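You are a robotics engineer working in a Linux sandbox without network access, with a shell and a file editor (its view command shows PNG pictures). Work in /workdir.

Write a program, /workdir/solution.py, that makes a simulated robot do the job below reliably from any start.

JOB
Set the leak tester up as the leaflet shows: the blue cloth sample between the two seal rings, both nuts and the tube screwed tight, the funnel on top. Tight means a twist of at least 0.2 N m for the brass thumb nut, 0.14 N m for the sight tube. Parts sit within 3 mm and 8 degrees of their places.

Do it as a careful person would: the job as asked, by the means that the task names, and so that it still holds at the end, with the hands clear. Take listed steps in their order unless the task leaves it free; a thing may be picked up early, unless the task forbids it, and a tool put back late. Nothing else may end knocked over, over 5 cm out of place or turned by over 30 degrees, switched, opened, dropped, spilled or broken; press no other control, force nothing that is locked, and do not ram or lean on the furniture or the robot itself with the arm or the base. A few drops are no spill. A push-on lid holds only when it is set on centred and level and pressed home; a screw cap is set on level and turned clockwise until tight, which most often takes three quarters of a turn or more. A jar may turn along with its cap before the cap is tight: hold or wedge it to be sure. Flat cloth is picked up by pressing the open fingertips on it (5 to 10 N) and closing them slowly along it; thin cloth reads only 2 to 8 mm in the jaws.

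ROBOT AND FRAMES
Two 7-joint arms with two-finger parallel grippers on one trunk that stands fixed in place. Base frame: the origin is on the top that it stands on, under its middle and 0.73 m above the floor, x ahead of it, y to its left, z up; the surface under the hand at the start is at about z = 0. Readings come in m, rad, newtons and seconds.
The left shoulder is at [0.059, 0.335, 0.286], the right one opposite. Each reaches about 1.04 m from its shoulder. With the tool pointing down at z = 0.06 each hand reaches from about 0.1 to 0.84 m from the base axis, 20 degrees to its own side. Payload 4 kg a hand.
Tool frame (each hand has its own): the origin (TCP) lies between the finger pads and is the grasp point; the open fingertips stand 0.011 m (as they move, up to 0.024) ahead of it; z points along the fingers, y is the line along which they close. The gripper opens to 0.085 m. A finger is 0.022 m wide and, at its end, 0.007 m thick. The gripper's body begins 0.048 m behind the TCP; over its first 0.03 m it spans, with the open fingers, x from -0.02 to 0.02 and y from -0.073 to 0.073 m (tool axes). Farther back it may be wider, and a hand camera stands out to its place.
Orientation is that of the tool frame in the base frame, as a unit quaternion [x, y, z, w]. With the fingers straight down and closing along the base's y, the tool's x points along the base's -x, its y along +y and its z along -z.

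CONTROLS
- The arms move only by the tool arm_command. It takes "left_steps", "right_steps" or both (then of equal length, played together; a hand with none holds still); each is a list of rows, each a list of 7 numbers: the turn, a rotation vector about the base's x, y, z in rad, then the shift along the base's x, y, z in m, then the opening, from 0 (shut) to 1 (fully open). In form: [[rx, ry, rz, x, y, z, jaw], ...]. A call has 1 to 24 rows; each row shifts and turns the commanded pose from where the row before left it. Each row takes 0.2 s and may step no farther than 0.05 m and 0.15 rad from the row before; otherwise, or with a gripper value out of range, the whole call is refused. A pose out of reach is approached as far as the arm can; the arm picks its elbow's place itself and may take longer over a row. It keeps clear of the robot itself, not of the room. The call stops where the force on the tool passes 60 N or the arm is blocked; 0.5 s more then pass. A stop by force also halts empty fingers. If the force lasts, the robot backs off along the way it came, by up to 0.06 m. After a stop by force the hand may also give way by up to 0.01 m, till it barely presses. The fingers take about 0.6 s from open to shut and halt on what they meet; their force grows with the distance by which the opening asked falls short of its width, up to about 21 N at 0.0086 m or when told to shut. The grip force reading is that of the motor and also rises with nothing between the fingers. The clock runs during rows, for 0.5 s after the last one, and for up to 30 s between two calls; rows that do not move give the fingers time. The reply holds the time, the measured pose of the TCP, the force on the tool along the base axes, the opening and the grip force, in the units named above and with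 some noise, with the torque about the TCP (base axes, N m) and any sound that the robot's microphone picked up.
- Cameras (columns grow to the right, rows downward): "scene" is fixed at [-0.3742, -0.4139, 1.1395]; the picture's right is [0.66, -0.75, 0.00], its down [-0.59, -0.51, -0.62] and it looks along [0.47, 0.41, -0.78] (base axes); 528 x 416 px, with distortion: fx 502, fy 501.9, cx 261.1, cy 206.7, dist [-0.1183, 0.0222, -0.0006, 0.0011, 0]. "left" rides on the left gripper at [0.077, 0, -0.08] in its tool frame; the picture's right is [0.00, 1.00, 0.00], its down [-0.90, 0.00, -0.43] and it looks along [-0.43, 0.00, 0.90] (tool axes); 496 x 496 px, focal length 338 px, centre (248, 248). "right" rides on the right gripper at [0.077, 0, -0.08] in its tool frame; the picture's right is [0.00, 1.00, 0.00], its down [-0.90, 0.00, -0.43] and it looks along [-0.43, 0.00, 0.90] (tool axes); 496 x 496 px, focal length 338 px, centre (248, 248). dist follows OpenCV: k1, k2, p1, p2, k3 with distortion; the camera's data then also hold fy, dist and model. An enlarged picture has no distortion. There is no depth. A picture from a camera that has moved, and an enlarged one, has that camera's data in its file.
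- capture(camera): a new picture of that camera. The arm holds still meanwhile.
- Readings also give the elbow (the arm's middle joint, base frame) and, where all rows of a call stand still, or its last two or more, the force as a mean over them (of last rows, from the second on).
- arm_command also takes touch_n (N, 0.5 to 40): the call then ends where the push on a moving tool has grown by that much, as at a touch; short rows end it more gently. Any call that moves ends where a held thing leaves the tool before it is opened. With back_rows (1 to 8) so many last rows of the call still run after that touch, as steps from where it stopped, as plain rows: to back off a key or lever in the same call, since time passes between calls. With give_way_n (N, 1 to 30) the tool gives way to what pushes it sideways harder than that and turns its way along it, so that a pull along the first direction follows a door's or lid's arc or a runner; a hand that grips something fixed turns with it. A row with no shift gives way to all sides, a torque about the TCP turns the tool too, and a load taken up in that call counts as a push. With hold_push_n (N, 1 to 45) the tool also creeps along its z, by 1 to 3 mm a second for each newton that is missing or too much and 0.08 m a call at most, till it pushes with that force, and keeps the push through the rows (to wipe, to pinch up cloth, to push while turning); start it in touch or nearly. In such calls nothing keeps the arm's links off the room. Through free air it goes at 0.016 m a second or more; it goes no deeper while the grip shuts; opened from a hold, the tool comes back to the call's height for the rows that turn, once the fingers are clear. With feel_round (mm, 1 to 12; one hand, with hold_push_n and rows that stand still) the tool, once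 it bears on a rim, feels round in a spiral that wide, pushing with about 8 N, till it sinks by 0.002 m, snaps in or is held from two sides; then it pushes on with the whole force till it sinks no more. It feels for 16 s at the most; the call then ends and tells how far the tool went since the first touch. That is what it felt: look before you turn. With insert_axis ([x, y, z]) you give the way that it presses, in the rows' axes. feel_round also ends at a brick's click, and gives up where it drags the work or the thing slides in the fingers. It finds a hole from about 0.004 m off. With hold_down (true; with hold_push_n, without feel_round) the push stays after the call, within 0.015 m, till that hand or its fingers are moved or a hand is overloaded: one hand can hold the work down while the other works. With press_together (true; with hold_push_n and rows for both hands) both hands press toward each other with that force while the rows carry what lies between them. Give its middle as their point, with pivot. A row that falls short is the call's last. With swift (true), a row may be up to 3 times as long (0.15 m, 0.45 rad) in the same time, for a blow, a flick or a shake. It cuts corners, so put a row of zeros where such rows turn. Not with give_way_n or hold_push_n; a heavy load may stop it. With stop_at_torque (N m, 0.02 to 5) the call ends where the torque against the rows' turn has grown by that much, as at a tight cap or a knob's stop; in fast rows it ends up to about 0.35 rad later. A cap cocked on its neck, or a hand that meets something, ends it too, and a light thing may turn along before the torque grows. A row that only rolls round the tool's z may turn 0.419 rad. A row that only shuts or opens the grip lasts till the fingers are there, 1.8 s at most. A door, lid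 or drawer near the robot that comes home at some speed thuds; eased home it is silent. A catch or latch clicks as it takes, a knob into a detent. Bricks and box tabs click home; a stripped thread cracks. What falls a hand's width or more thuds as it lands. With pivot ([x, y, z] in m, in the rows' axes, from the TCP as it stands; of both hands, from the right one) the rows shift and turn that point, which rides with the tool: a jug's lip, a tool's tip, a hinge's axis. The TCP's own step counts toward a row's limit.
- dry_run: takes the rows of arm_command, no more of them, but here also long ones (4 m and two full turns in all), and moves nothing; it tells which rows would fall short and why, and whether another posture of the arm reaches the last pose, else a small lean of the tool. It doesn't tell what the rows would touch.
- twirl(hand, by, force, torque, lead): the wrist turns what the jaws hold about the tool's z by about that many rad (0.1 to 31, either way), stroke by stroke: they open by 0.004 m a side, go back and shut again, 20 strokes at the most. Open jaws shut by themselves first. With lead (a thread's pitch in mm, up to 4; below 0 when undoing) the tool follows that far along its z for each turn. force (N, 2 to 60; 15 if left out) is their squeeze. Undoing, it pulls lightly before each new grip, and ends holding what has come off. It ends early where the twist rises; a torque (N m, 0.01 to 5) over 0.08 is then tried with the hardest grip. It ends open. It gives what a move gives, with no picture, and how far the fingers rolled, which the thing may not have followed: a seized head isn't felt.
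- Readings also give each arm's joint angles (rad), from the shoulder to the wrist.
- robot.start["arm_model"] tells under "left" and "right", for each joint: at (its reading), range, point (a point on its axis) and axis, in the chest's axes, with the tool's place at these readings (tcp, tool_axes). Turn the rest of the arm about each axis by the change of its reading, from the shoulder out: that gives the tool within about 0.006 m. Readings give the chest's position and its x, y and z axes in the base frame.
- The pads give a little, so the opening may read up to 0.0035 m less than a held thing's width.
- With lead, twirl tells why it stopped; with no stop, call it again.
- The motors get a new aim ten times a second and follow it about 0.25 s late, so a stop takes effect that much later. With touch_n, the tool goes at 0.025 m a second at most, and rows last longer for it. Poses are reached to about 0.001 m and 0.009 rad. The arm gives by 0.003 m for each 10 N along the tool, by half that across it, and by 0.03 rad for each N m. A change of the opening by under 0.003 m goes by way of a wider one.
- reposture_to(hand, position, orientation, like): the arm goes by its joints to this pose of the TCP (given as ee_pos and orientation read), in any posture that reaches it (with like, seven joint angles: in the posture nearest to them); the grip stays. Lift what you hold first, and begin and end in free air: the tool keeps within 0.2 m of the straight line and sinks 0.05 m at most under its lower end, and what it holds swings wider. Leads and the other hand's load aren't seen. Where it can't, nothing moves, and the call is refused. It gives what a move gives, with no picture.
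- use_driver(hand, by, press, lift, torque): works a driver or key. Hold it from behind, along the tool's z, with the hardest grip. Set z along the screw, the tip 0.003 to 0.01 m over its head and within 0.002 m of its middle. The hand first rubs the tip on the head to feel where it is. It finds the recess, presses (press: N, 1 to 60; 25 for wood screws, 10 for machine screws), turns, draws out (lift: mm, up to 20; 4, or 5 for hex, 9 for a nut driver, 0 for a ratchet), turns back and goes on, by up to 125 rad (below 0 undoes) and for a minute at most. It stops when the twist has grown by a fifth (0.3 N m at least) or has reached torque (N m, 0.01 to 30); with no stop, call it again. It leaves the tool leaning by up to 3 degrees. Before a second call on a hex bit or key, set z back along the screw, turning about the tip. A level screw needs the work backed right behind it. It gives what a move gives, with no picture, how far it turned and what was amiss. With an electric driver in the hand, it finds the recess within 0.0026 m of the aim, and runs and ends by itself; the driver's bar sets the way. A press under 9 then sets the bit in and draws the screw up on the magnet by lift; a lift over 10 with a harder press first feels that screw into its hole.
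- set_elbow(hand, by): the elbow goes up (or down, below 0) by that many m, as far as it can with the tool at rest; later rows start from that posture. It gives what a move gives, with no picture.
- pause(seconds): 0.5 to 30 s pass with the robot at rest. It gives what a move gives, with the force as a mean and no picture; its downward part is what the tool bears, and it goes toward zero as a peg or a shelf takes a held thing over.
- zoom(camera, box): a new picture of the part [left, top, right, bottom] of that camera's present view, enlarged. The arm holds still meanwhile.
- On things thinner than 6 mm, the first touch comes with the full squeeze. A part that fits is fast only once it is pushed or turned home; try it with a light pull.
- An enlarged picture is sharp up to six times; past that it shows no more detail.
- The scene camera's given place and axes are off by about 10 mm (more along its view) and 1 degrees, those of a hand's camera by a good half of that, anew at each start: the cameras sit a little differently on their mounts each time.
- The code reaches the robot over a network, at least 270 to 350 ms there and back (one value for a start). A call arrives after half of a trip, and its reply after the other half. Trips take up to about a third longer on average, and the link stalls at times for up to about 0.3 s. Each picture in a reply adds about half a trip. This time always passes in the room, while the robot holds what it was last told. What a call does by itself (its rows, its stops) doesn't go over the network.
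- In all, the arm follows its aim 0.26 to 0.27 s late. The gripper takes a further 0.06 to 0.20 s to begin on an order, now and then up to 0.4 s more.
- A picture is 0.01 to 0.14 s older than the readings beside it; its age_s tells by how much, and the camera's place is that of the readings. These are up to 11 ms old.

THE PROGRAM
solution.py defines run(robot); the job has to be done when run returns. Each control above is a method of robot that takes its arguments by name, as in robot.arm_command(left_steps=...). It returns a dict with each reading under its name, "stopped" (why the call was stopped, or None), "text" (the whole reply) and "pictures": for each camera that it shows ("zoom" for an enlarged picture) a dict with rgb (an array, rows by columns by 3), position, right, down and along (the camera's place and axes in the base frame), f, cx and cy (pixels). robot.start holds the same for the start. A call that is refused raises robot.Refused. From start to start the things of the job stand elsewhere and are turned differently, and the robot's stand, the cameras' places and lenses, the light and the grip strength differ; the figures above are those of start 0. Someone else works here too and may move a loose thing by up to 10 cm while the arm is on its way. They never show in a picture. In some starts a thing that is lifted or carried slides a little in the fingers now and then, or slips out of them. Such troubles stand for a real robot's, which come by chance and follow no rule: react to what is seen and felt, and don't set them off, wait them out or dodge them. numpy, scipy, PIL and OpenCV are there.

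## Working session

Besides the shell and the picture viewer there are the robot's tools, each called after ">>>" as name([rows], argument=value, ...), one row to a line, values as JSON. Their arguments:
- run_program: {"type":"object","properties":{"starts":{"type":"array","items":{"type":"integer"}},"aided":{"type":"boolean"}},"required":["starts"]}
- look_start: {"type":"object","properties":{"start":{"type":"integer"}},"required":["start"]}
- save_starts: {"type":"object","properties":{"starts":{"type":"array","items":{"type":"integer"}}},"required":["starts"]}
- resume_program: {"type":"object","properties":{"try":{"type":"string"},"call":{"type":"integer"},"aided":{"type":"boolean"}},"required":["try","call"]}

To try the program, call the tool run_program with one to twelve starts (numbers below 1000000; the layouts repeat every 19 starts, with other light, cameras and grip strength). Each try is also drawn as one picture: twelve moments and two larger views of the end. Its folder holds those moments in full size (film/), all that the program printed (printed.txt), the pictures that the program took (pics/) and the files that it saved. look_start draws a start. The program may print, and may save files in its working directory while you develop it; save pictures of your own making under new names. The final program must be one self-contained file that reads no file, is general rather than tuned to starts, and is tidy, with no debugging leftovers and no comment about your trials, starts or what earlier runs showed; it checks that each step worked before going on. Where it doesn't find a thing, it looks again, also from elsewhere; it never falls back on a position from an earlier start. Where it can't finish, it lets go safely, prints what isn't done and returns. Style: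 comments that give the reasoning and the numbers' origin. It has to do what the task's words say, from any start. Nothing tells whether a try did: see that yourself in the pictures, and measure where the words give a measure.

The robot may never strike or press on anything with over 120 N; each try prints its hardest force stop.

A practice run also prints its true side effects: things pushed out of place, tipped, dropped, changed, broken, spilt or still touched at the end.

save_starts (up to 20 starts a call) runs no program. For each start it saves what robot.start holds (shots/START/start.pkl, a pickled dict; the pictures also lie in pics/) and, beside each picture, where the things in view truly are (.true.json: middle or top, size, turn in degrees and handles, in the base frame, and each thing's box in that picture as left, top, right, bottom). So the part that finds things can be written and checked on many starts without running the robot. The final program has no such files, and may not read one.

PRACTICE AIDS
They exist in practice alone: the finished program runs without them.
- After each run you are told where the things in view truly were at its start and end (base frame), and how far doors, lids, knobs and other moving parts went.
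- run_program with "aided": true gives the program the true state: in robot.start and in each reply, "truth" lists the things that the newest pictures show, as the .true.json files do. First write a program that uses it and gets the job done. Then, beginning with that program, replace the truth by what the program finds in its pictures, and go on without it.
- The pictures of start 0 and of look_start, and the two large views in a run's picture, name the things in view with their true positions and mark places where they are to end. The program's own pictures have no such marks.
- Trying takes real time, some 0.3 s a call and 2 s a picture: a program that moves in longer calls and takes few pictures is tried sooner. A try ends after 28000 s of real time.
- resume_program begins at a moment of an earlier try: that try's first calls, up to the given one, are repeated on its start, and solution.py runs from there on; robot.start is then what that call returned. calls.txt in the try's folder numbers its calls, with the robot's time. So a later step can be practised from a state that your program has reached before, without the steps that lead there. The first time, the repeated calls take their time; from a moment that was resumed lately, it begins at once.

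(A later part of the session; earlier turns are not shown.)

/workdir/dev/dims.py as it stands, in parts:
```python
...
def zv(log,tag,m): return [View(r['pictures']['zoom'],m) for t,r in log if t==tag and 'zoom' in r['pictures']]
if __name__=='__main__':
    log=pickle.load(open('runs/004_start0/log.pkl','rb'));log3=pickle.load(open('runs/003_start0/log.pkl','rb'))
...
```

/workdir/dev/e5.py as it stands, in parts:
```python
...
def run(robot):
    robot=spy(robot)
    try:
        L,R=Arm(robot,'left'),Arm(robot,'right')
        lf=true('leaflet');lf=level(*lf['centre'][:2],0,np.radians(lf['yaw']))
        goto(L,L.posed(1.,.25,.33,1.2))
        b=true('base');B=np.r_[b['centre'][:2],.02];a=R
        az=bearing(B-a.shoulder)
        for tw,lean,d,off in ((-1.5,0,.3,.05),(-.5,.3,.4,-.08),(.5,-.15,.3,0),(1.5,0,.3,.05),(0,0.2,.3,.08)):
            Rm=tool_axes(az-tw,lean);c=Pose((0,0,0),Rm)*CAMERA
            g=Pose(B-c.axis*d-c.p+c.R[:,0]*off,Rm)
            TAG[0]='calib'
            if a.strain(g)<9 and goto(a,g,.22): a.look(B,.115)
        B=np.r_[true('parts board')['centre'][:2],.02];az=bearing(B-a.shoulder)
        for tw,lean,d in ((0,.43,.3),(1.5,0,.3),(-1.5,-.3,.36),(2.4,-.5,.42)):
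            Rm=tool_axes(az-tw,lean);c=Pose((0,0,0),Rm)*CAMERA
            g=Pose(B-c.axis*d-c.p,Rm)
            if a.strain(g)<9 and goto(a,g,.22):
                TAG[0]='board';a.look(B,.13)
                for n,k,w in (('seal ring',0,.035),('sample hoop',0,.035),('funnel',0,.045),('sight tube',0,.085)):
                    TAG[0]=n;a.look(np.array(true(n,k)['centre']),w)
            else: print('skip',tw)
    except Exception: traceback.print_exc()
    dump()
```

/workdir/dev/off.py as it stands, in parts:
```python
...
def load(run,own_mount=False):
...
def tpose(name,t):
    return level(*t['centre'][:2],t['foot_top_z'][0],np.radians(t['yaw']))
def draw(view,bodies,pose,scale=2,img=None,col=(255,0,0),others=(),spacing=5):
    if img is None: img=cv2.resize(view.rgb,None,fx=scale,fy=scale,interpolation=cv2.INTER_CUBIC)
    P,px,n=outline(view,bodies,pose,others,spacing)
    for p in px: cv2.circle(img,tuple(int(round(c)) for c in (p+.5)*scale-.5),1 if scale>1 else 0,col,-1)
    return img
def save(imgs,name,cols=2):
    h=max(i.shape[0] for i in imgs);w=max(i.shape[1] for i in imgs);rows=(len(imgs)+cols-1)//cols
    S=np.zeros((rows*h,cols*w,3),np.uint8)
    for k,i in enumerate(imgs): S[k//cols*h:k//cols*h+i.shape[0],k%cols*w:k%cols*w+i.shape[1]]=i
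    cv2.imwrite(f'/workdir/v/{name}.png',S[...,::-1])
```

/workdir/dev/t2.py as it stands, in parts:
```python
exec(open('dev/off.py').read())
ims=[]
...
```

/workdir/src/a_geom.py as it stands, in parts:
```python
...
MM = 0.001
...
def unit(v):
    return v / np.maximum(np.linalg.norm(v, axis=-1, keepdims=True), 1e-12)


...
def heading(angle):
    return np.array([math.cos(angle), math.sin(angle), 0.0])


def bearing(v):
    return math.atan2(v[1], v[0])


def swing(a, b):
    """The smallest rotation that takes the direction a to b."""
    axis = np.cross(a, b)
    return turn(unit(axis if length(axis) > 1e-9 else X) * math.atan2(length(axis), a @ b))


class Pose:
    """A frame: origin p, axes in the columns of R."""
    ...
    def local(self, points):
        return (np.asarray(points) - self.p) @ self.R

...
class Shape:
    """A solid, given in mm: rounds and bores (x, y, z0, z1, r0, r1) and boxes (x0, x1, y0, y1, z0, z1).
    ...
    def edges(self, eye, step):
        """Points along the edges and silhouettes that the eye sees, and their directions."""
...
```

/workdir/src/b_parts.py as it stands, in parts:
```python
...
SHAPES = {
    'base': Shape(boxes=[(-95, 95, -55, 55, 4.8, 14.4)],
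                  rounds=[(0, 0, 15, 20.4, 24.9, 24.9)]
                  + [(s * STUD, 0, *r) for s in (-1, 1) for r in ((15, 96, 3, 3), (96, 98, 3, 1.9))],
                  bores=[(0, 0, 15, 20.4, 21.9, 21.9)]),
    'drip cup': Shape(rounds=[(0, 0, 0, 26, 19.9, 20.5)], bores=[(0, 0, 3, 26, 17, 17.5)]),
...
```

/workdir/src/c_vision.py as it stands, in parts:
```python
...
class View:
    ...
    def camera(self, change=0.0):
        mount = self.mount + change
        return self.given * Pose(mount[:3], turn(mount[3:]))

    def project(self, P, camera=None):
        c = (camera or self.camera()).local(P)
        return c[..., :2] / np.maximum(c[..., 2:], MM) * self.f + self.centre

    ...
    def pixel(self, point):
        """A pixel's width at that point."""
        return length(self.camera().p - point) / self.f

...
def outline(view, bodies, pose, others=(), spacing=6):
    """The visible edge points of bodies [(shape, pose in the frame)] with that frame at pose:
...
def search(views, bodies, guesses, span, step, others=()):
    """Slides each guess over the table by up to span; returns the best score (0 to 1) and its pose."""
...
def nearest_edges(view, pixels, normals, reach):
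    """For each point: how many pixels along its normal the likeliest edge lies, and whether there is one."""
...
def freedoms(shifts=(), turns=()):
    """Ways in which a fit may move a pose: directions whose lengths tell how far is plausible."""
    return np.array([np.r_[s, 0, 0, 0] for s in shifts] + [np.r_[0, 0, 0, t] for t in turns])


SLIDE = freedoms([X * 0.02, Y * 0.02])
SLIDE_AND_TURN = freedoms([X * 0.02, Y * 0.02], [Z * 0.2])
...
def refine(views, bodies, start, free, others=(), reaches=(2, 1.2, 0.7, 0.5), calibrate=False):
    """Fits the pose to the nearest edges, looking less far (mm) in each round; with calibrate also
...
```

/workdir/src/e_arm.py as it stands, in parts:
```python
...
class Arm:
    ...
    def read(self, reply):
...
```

View /workdir/v/c0.png

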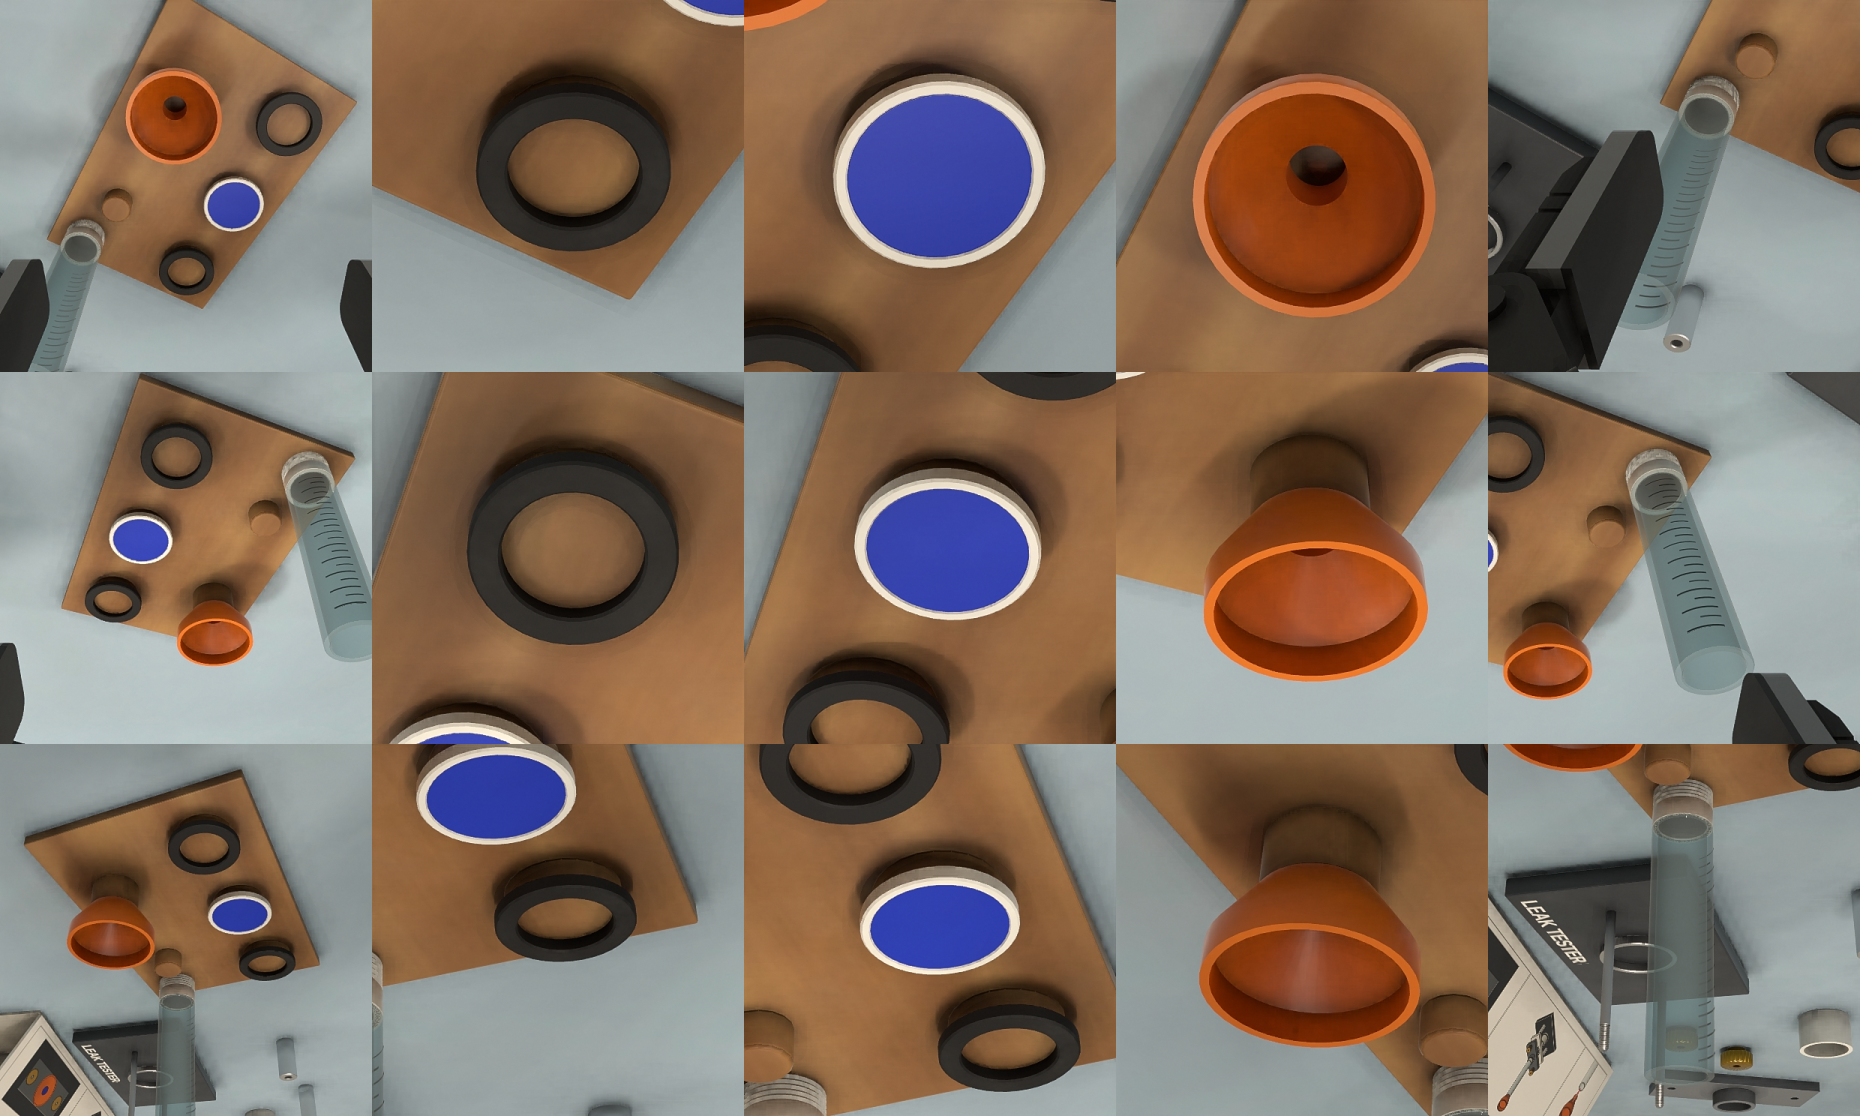

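View /workdir/v/c1.png

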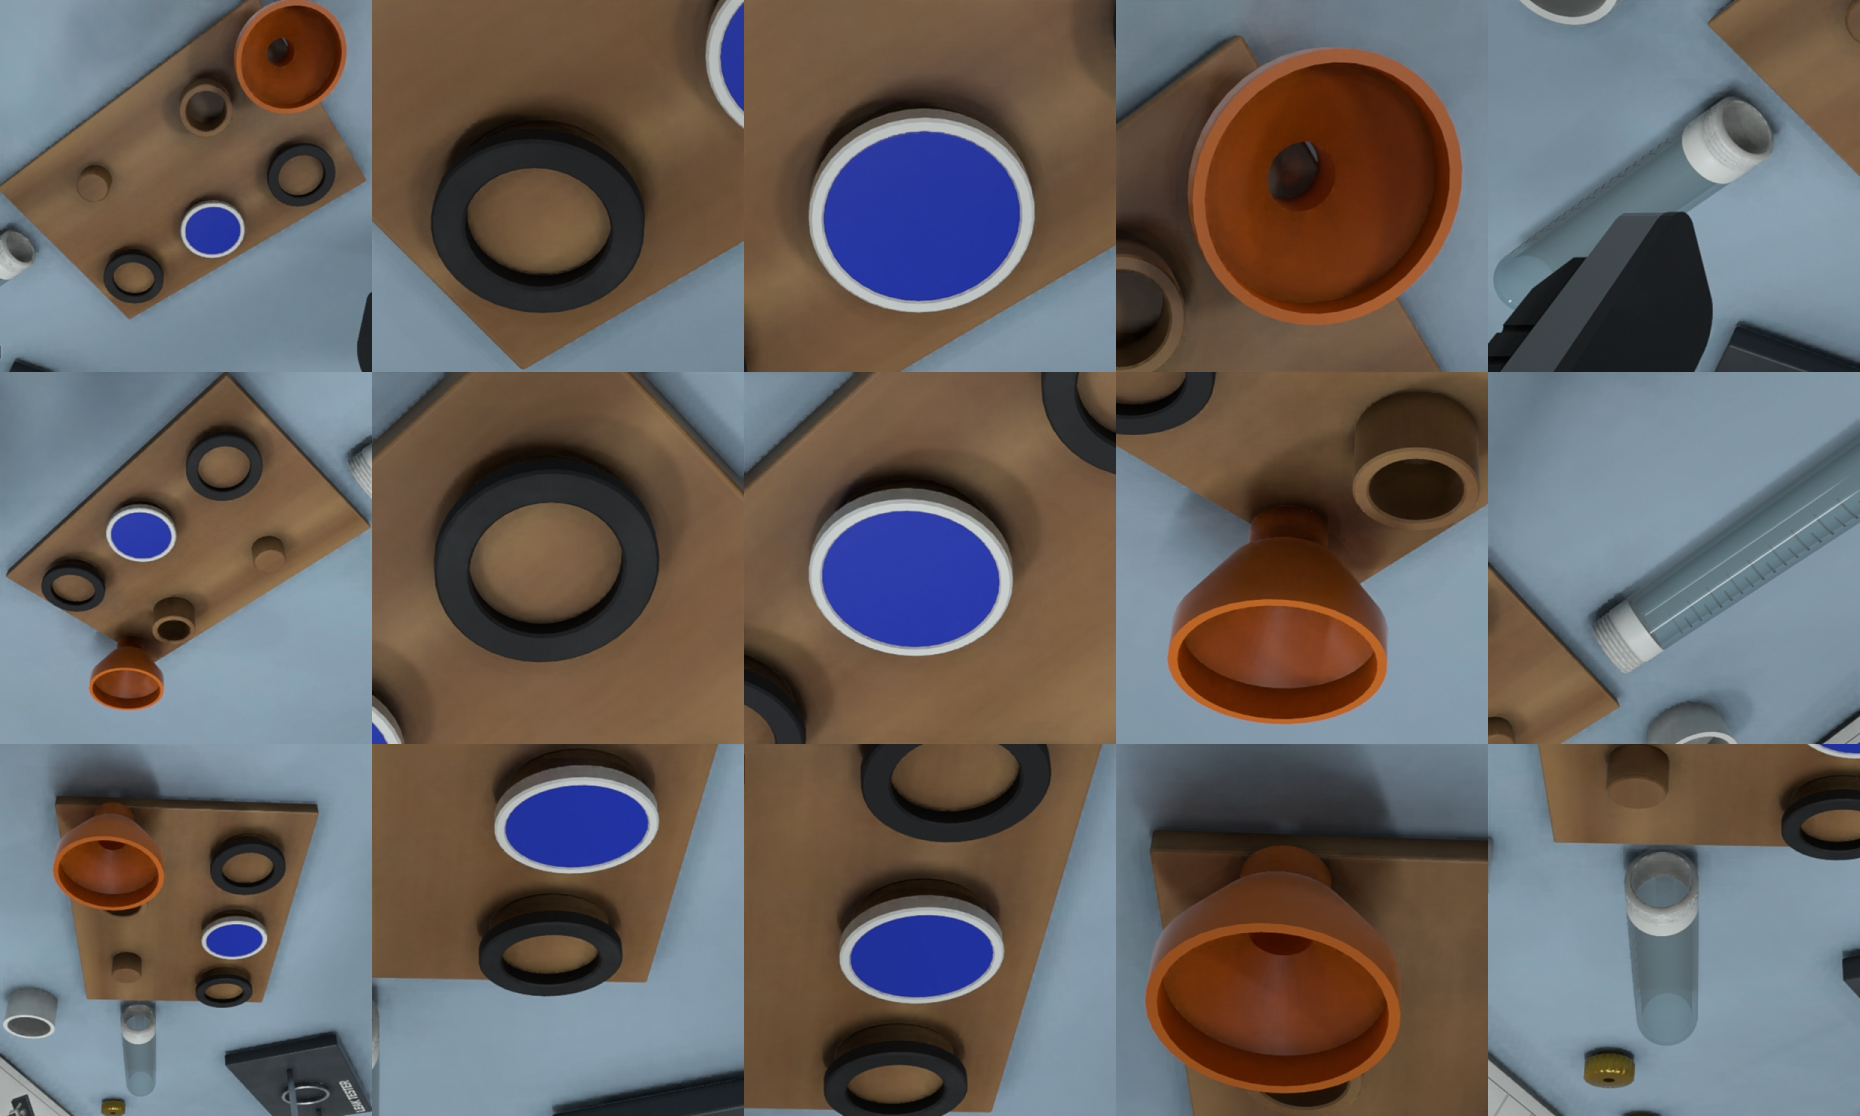

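View /workdir/v/c.png

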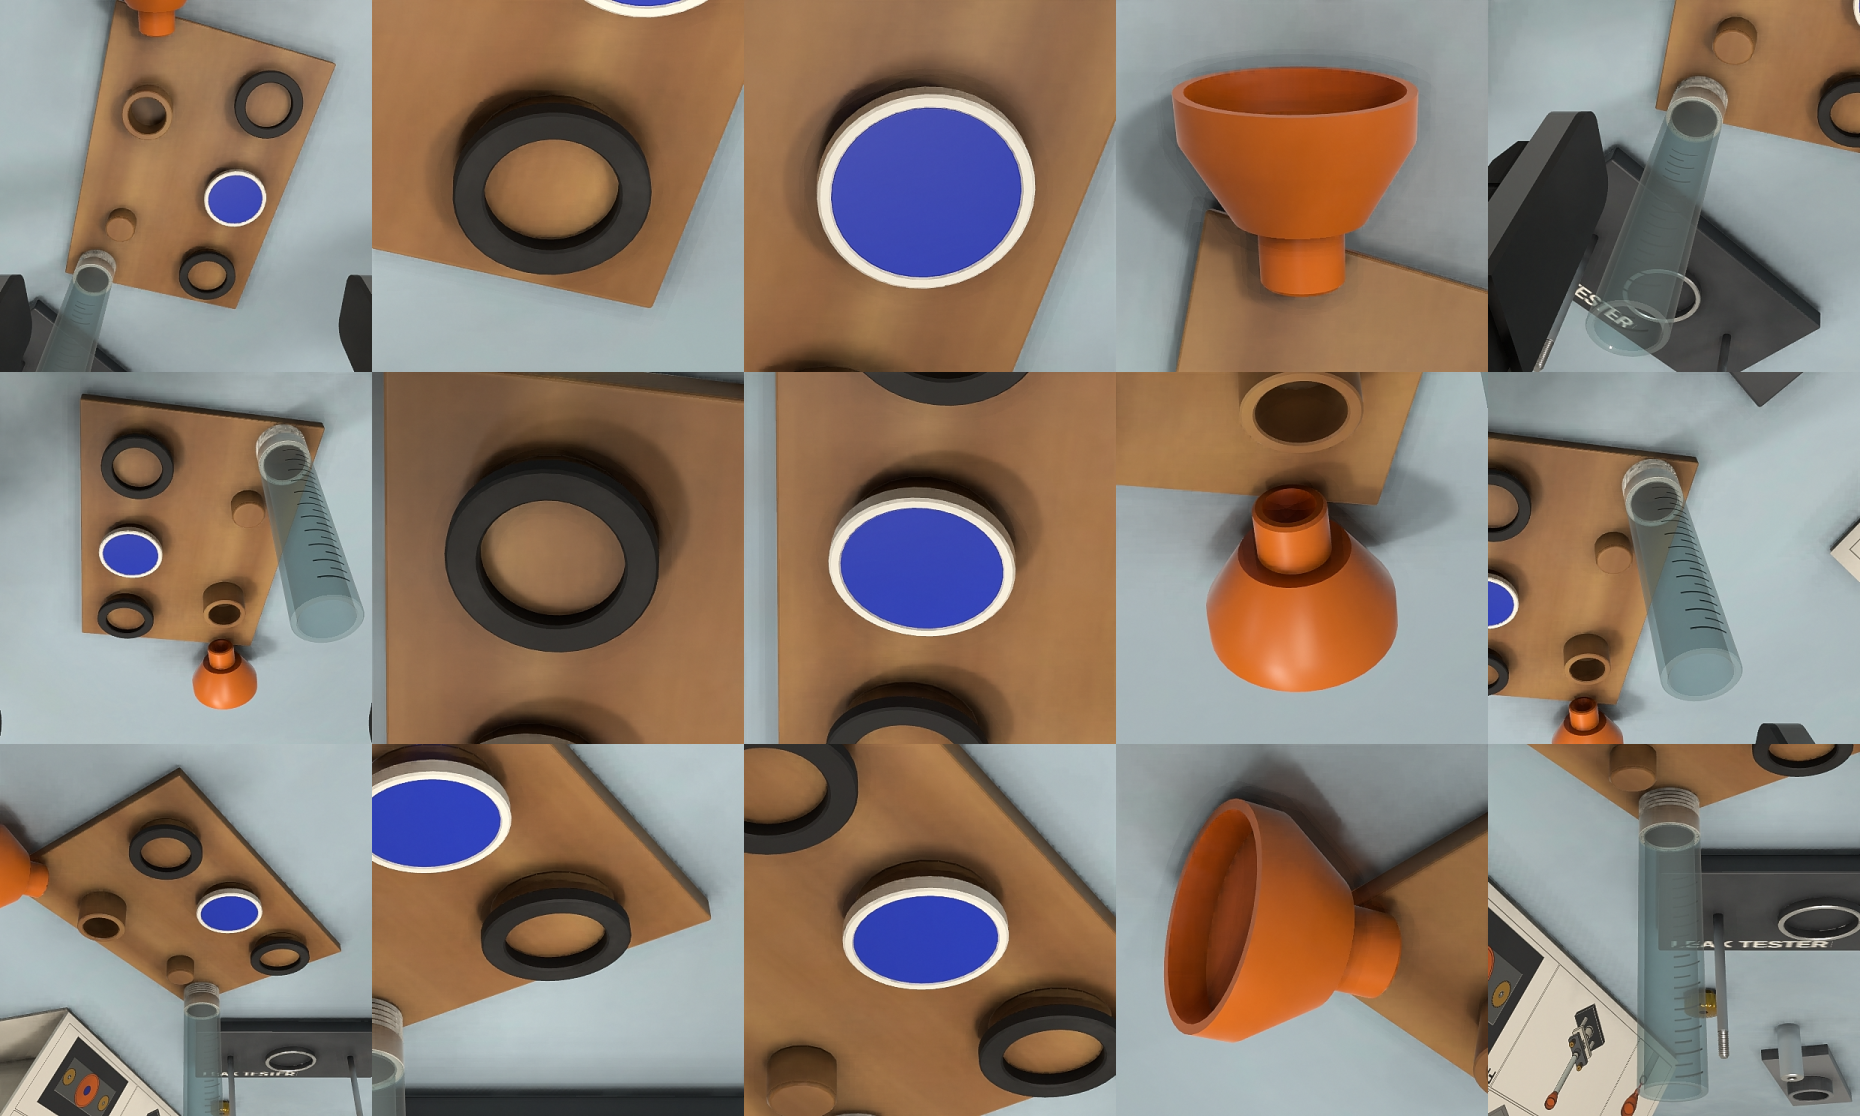

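```bash
cd /workdir && cat > dev/t3.py <<'EOF'
exec(open('dev/off.py').read())
from scipy.optimize import least_squares
def calib(V,T):
    t=[t for n,t in T if n=='base'][0];g=tpose('base',t);bod=[(SHAPES['base'],Pose())]
    vs=[v for v in V if v.tag=='calib']
    for reaches in ((10,6,4,2.5),(2,1.2,.7,.5),(1,.7,.5)):
        g,q=refine(vs,bod,g,SLIDE_AND_TURN,reaches=reaches,calibrate=True)
    print('mount',vs[0].mount*1e3,q)
def pfit(sets,mk,x0,names,reaches=(2.5,2,1.5,1,.7,.5),others=lambda k,p:()):
    """sets: list of (views, pose, free). shape params common."""
    x=np.array(x0,float);poses=[s[1] for s in sets]
    from scipy.spatial import cKDTree
    for reach in reaches:
        sh=mk(*x)
        for k,(vs,_,free) in enumerate(sets): poses[k],q=refine(vs,[(sh,Pose())],poses[k],free,others(k,poses[k]),reaches=(reach,reach))
        Js=[];es=[]
        shs=[mk(*(x+d*.05)) for d in np.eye(len(x))]
        for (vs,_,free),pose,k in zip(sets,poses,range(9)):
            for v in vs:
                P,px,n=outline(v,[(sh,Pose())],pose,others(k,pose),4)
                if len(P)<5: continue
                mm=v.pixel(pose.p)/MM
                off,ok=nearest_edges(v,px,n,max(1.5,reach/mm));J=[]
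                for s2 in shs:
                    P2,_=s2.edges(pose.local(v.camera().p),1e-4*2)
                    d,i=cKDTree(P2).query(P)
                    ok&=d<.3*MM
                    J.append(((v.project(pose(P2[i]))-px)*n).sum(1)*mm/.05)
                Js.append(np.array(J).T[ok]);es.append(off[ok]*mm)
        J=np.vstack(Js);e=np.concatenate(es)
        s=least_squares(lambda d:np.r_[J@d-e,d*.5],np.zeros(len(x)),loss='cauchy',f_scale=reach/4);x+=s.x
    print(dict(zip(names.split(),np.round(x,2).tolist())),'med',np.median(abs(s.fun)).round(3))
    for p in poses: print('   ',p.p*1e3,p.axis)
    return mk(*x),poses
D={}
for s in (0,5,13):
    V,T=load(f'runs/007_start{s}');calib(V,T);D[s]=V,T
def sets(name,ss,free=SLIDE):
    out=[]
    for s in ss:
        V,T=D[s];vs=[v for v in V if v.tag==name];t=[t for n,t in T if n==name][0];print(name,s,t['centre'],t['size'],t['foot_top_z'])
        out.append((vs,tpose(name,t),free))
    return out
ims=[]
def show(S,sh,poses,idx):
    for k,i in idx: ims.append(draw(S[k][0][i],[(sh,Pose())],poses[k],1.2))
if __name__=='__main__':
  S=sets('seal ring',(0,5,13));sh,P=pfit(S,lambda r,ri,z0,z1:Shape([(0,0,z0,z1,r,r)],[(0,0,z0,z1,ri,ri)]),[22,15,0,5],'r ri z0 z1');show(S,sh,P,[(0,0),(1,1)])
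  S=sets('sample hoop',(0,5,13));sh,P=pfit(S,lambda r,ri,z0,z1:Shape([(0,0,z0,z1,r,r)],[(0,0,z1-.01,z1,ri,ri)]),[22,19,0,5],'r ri z0 z1');show(S,sh,P,[(0,0),(1,1)])
  S=sets('funnel',(0,5,13))
  R=swing(Z,unit(np.array([np.cos(-1.0)*.97,np.sin(-1.0)*.97,.24])))
  S[2]=(S[2][0],Pose(np.array([.408,-.284,.023])-R[:,2]*.022,R),freedoms(np.eye(3)*.01,np.eye(3)*.3))
  mk=lambda rs,zs,r1,r2,z2,z3,ri,rb,zb:Shape([(0,0,0,zs,rs,rs),(0,0,zs,z2,r1,r2),(0,0,z2,z3,r2,r2)],[(0,0,z2,z3,ri,ri),(0,0,zb,z2,rb,ri),(0,0,0,zb,rb,rb)])
  best=None
  for a in np.arange(-1.5,0,.1):
      R=swing(Z,unit(np.array([np.cos(a)*.97,np.sin(a)*.97,.24])));g=Pose(np.array([.408,-.284,.023])-R[:,2]*.022,R)
      r=search(S[2][0],[(mk(11,16,15,28,36,44,25.5,7.5,16),Pose())],[g],.004,.001)
      if best is None or r[0]>best[0]: best=r
  S[2]=(S[2][0],best[1],S[2][2])
  sh,P=pfit(S,mk,[11,16,15,28,36,44,25.5,7.5,16.1],'rs zs r1 r2 z2 z3 ri rb zb');show(S,sh,P,[(1,1),(2,0),(2,1),(2,2)])
  S=sets('sight tube',(0,13,5));a=np.radians(163)
  save(ims,'c',3)
EOF
python3 dev/t3.py
```

```text
mount [-1.72  2.82 -8.04  1.64 -3.56 -1.39] 0.9145952836201402
mount [ 1.81 -0.53 14.86 12.67  4.    7.57] 0.8636096413874191
mount [-0.04  0.44 -2.16  5.53  4.31 -1.71] 0.8968526020567155
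seal ring 0 [0.249, -0.086, 0.019] [0.044, 0.044, 0.005] [0.016, 0.021]
seal ring 5 [0.284, -0.1, 0.019] [0.044, 0.044, 0.005] [0.016, 0.021]
seal ring 13 [0.271, -0.133, 0.019] [0.044, 0.044, 0.005] [0.016, 0.021]
{'r': 21.98, 'ri': 14.99, 'z0': 0.73, 'z1': 4.51} med 0.069
    [249.59 -85.96  16.  ] [0. 0. 1.]
    [ 284.59 -100.76   16.  ] [0. 0. 1.]
    [ 269.75 -132.2    16.  ] [0. 0. 1.]
sample hoop 0 [0.264, -0.155, 0.019] [0.044, 0.044, 0.005] [0.016, 0.021]
sample hoop 5 [0.263, -0.167, 0.019] [0.044, 0.044, 0.005] [0.016, 0.021]
sample hoop 13 [0.292, -0.199, 0.019] [0.044, 0.044, 0.005] [0.016, 0.021]
{'r': 21.97, 'ri': 19.17, 'z0': 0.61, 'z1': 4.64} med 0.087
    [ 264.8  -154.31   16.  ] [0. 0. 1.]
    [ 263.85 -167.8    16.  ] [0. 0. 1.]
    [ 290.78 -199.12   16.  ] [0. 0. 1.]
funnel 0 [0.346, -0.182, 0.034] [0.056, 0.056, 0.044] [0.012, 0.056]
funnel 5 [0.308, -0.283, 0.03] [0.056, 0.056, 0.044] [0.008, 0.052]
funnel 13 [0.408, -0.284, 0.023] [0.056, 0.056, 0.044] [-0.02, 0.067]
{'rs': 10.8, 'zs': 16.09, 'r1': 16.61, 'r2': 28.0, 'z2': 34.5, 'z3': 44.09, 'ri': 25.46, 'rb': 7.76, 'zb': 18.56} med 0.1
    [ 346.57 -181.91   12.  ] [0. 0. 1.]
    [ 308.46 -284.41    8.  ] [0. 0. 1.]
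    [ 395.96 -265.98   17.7 ] [ 0.52 -0.82  0.25]
sight tube 0 [0.326, -0.054, 0.078] [0.03, 0.03, 0.14] [0.008, 0.148]
sight tube 13 [0.346, -0.088, 0.078] [0.03, 0.03, 0.14] [0.008, 0.148]
sight tube 5 [0.383, -0.004, 0.015] [0.03, 0.03, 0.14] [-0.007, 0.036]
```

View /workdir/v/c.png

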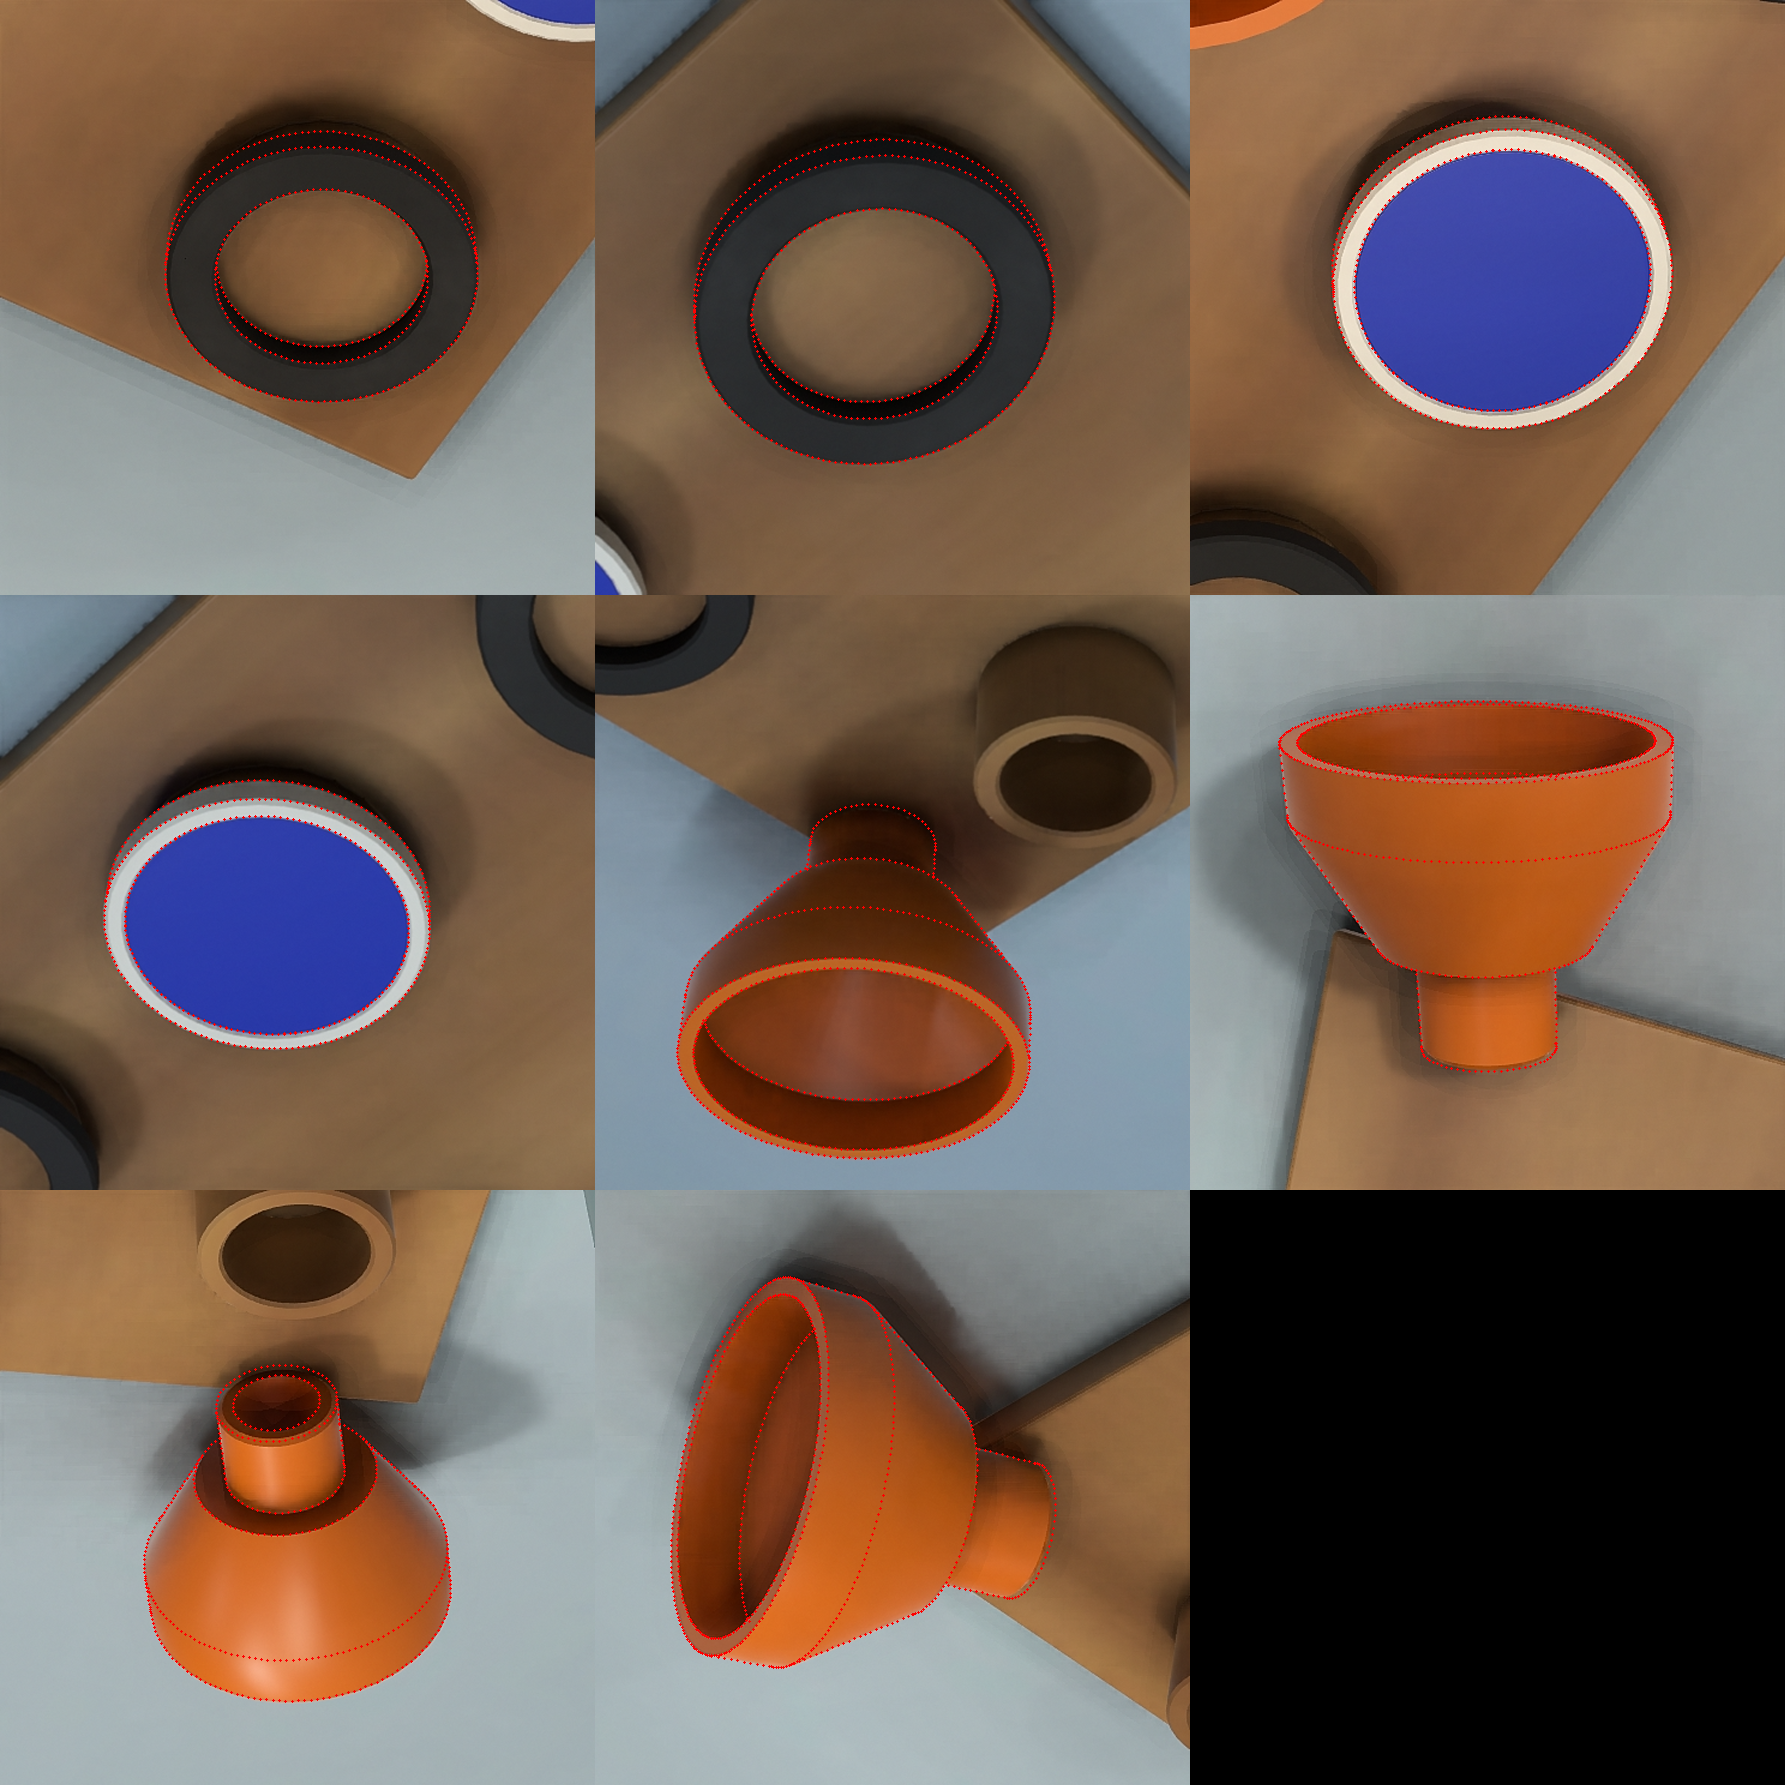

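```bash
cd /workdir && cat > dev/t4.py <<'EOF'
__name__='x'
exec(open('dev/t3.py').read())
S=sets('sight tube',(0,13,5));a=np.radians(163)
mk=lambda r,rc,zc,ri,z1,zt:Shape([(0,0,0,zt,rc,rc),(0,0,zt,zc,rc,rc),(0,0,zc,z1,r,r)],[(0,0,0,z1,ri,ri)],clear_from=zc)
x0=[15,15,20,12,140,11]
best=None
for a in np.arange(-3.14,3.14,.03):
    R=swing(Z,heading(a));g=Pose(np.array([.383,-.004,.015])-R[:,2]*.07,R)
    if abs(np.sin(a-np.radians(73)))>.3: continue
    r=search(S[2][0],[(mk(*x0),Pose())],[g],.002,.001)
    if best is None or r[0]>best[0]: best=r
print(best[0],np.degrees(bearing(best[1].axis)))
S[2]=(S[2][0],best[1],SLIDE_AND_TURN)
sh,P=pfit(S,mk,x0,'r rc zc ri z1 zt',reaches=(2.5,2,1.5,1,1));show(S,sh,P,[(0,1),(1,0),(1,2),(2,0),(2,1),(2,2)])
S=[]
for s in (5,13):
    V,T=D[s];t=[t for n,t in T if n=='parts board'][0];S.append(([v for v in V if v.tag=='board'],tpose('',t),SLIDE_AND_TURN))
    B=S[-1][1]
    for n,t in T:
        if n in('seal ring','sample hoop'): print(n,B.local(np.array(t['centre']))*1e3)
mk=lambda hx,hy,px,py,pr,pz,fx,fy,fr,fi,fz:Shape([(px,py,8,pz,pr,pr),(fx,fy,8,fz,fr,fr)],[(fx,fy,12,fz,fi,fi)],[(-hx,hx,-hy,hy,0,8)])
sh,P=pfit(S,mk,[105,72.5,-45,37,10,22,45,37,15,12,28],'hx hy px py pr pz fx fy fr fi fz',reaches=(5,4,3,2,1.5,1));show(S,sh,P,[(0,1),(1,1),(1,2)])
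save(ims,'c',3)
EOF
python3 dev/t4.py
```

```text
mount [-1.72  2.82 -8.04  1.64 -3.56 -1.39] 0.9145952836201402
mount [ 1.81 -0.53 14.86 12.67  4.    7.57] 0.8636096413874191
mount [-0.04  0.44 -2.16  5.53  4.31 -1.71] 0.8968526020567155
sight tube 0 [0.326, -0.054, 0.078] [0.03, 0.03, 0.14] [0.008, 0.148]
sight tube 13 [0.346, -0.088, 0.078] [0.03, 0.03, 0.14] [0.008, 0.148]
sight tube 5 [0.383, -0.004, 0.015] [0.03, 0.03, 0.14] [-0.007, 0.036]
0.6261576876452218 72.76563998161292
{'r': 15.02, 'rc': 14.9, 'zc': 19.84, 'ri': 12.03, 'z1': 139.78, 'zt': 10.08} med 0.188
    [326.9  -52.58   8.  ] [0. 0. 1.]
    [345.16 -87.58   8.  ] [0. 0. 1.]
    [363.74 -71.72  15.  ] [0.29 0.96 0.  ]
seal ring [-70.5  -36.19  19.  ]
seal ring [ 69.63 -36.22  19.  ]
sample hoop [ -0.29 -36.69  19.  ]
seal ring [-68.97 -37.47  19.  ]
seal ring [ 70.5  -36.19  19.  ]
sample hoop [  0.29 -36.69  19.  ]
{'hx': 104.86, 'hy': 72.28, 'px': -44.91, 'py': 37.48, 'pr': 10.61, 'pz': 22.33, 'fx': 45.16, 'fy': 37.66, 'fr': 15.65, 'fi': 12.06, 'fz': 27.5} med 0.216
    [ 298.8  -178.56    0.  ] [0. 0. 1.]
    [ 325.57 -188.21    0.  ] [0. 0. 1.]
```

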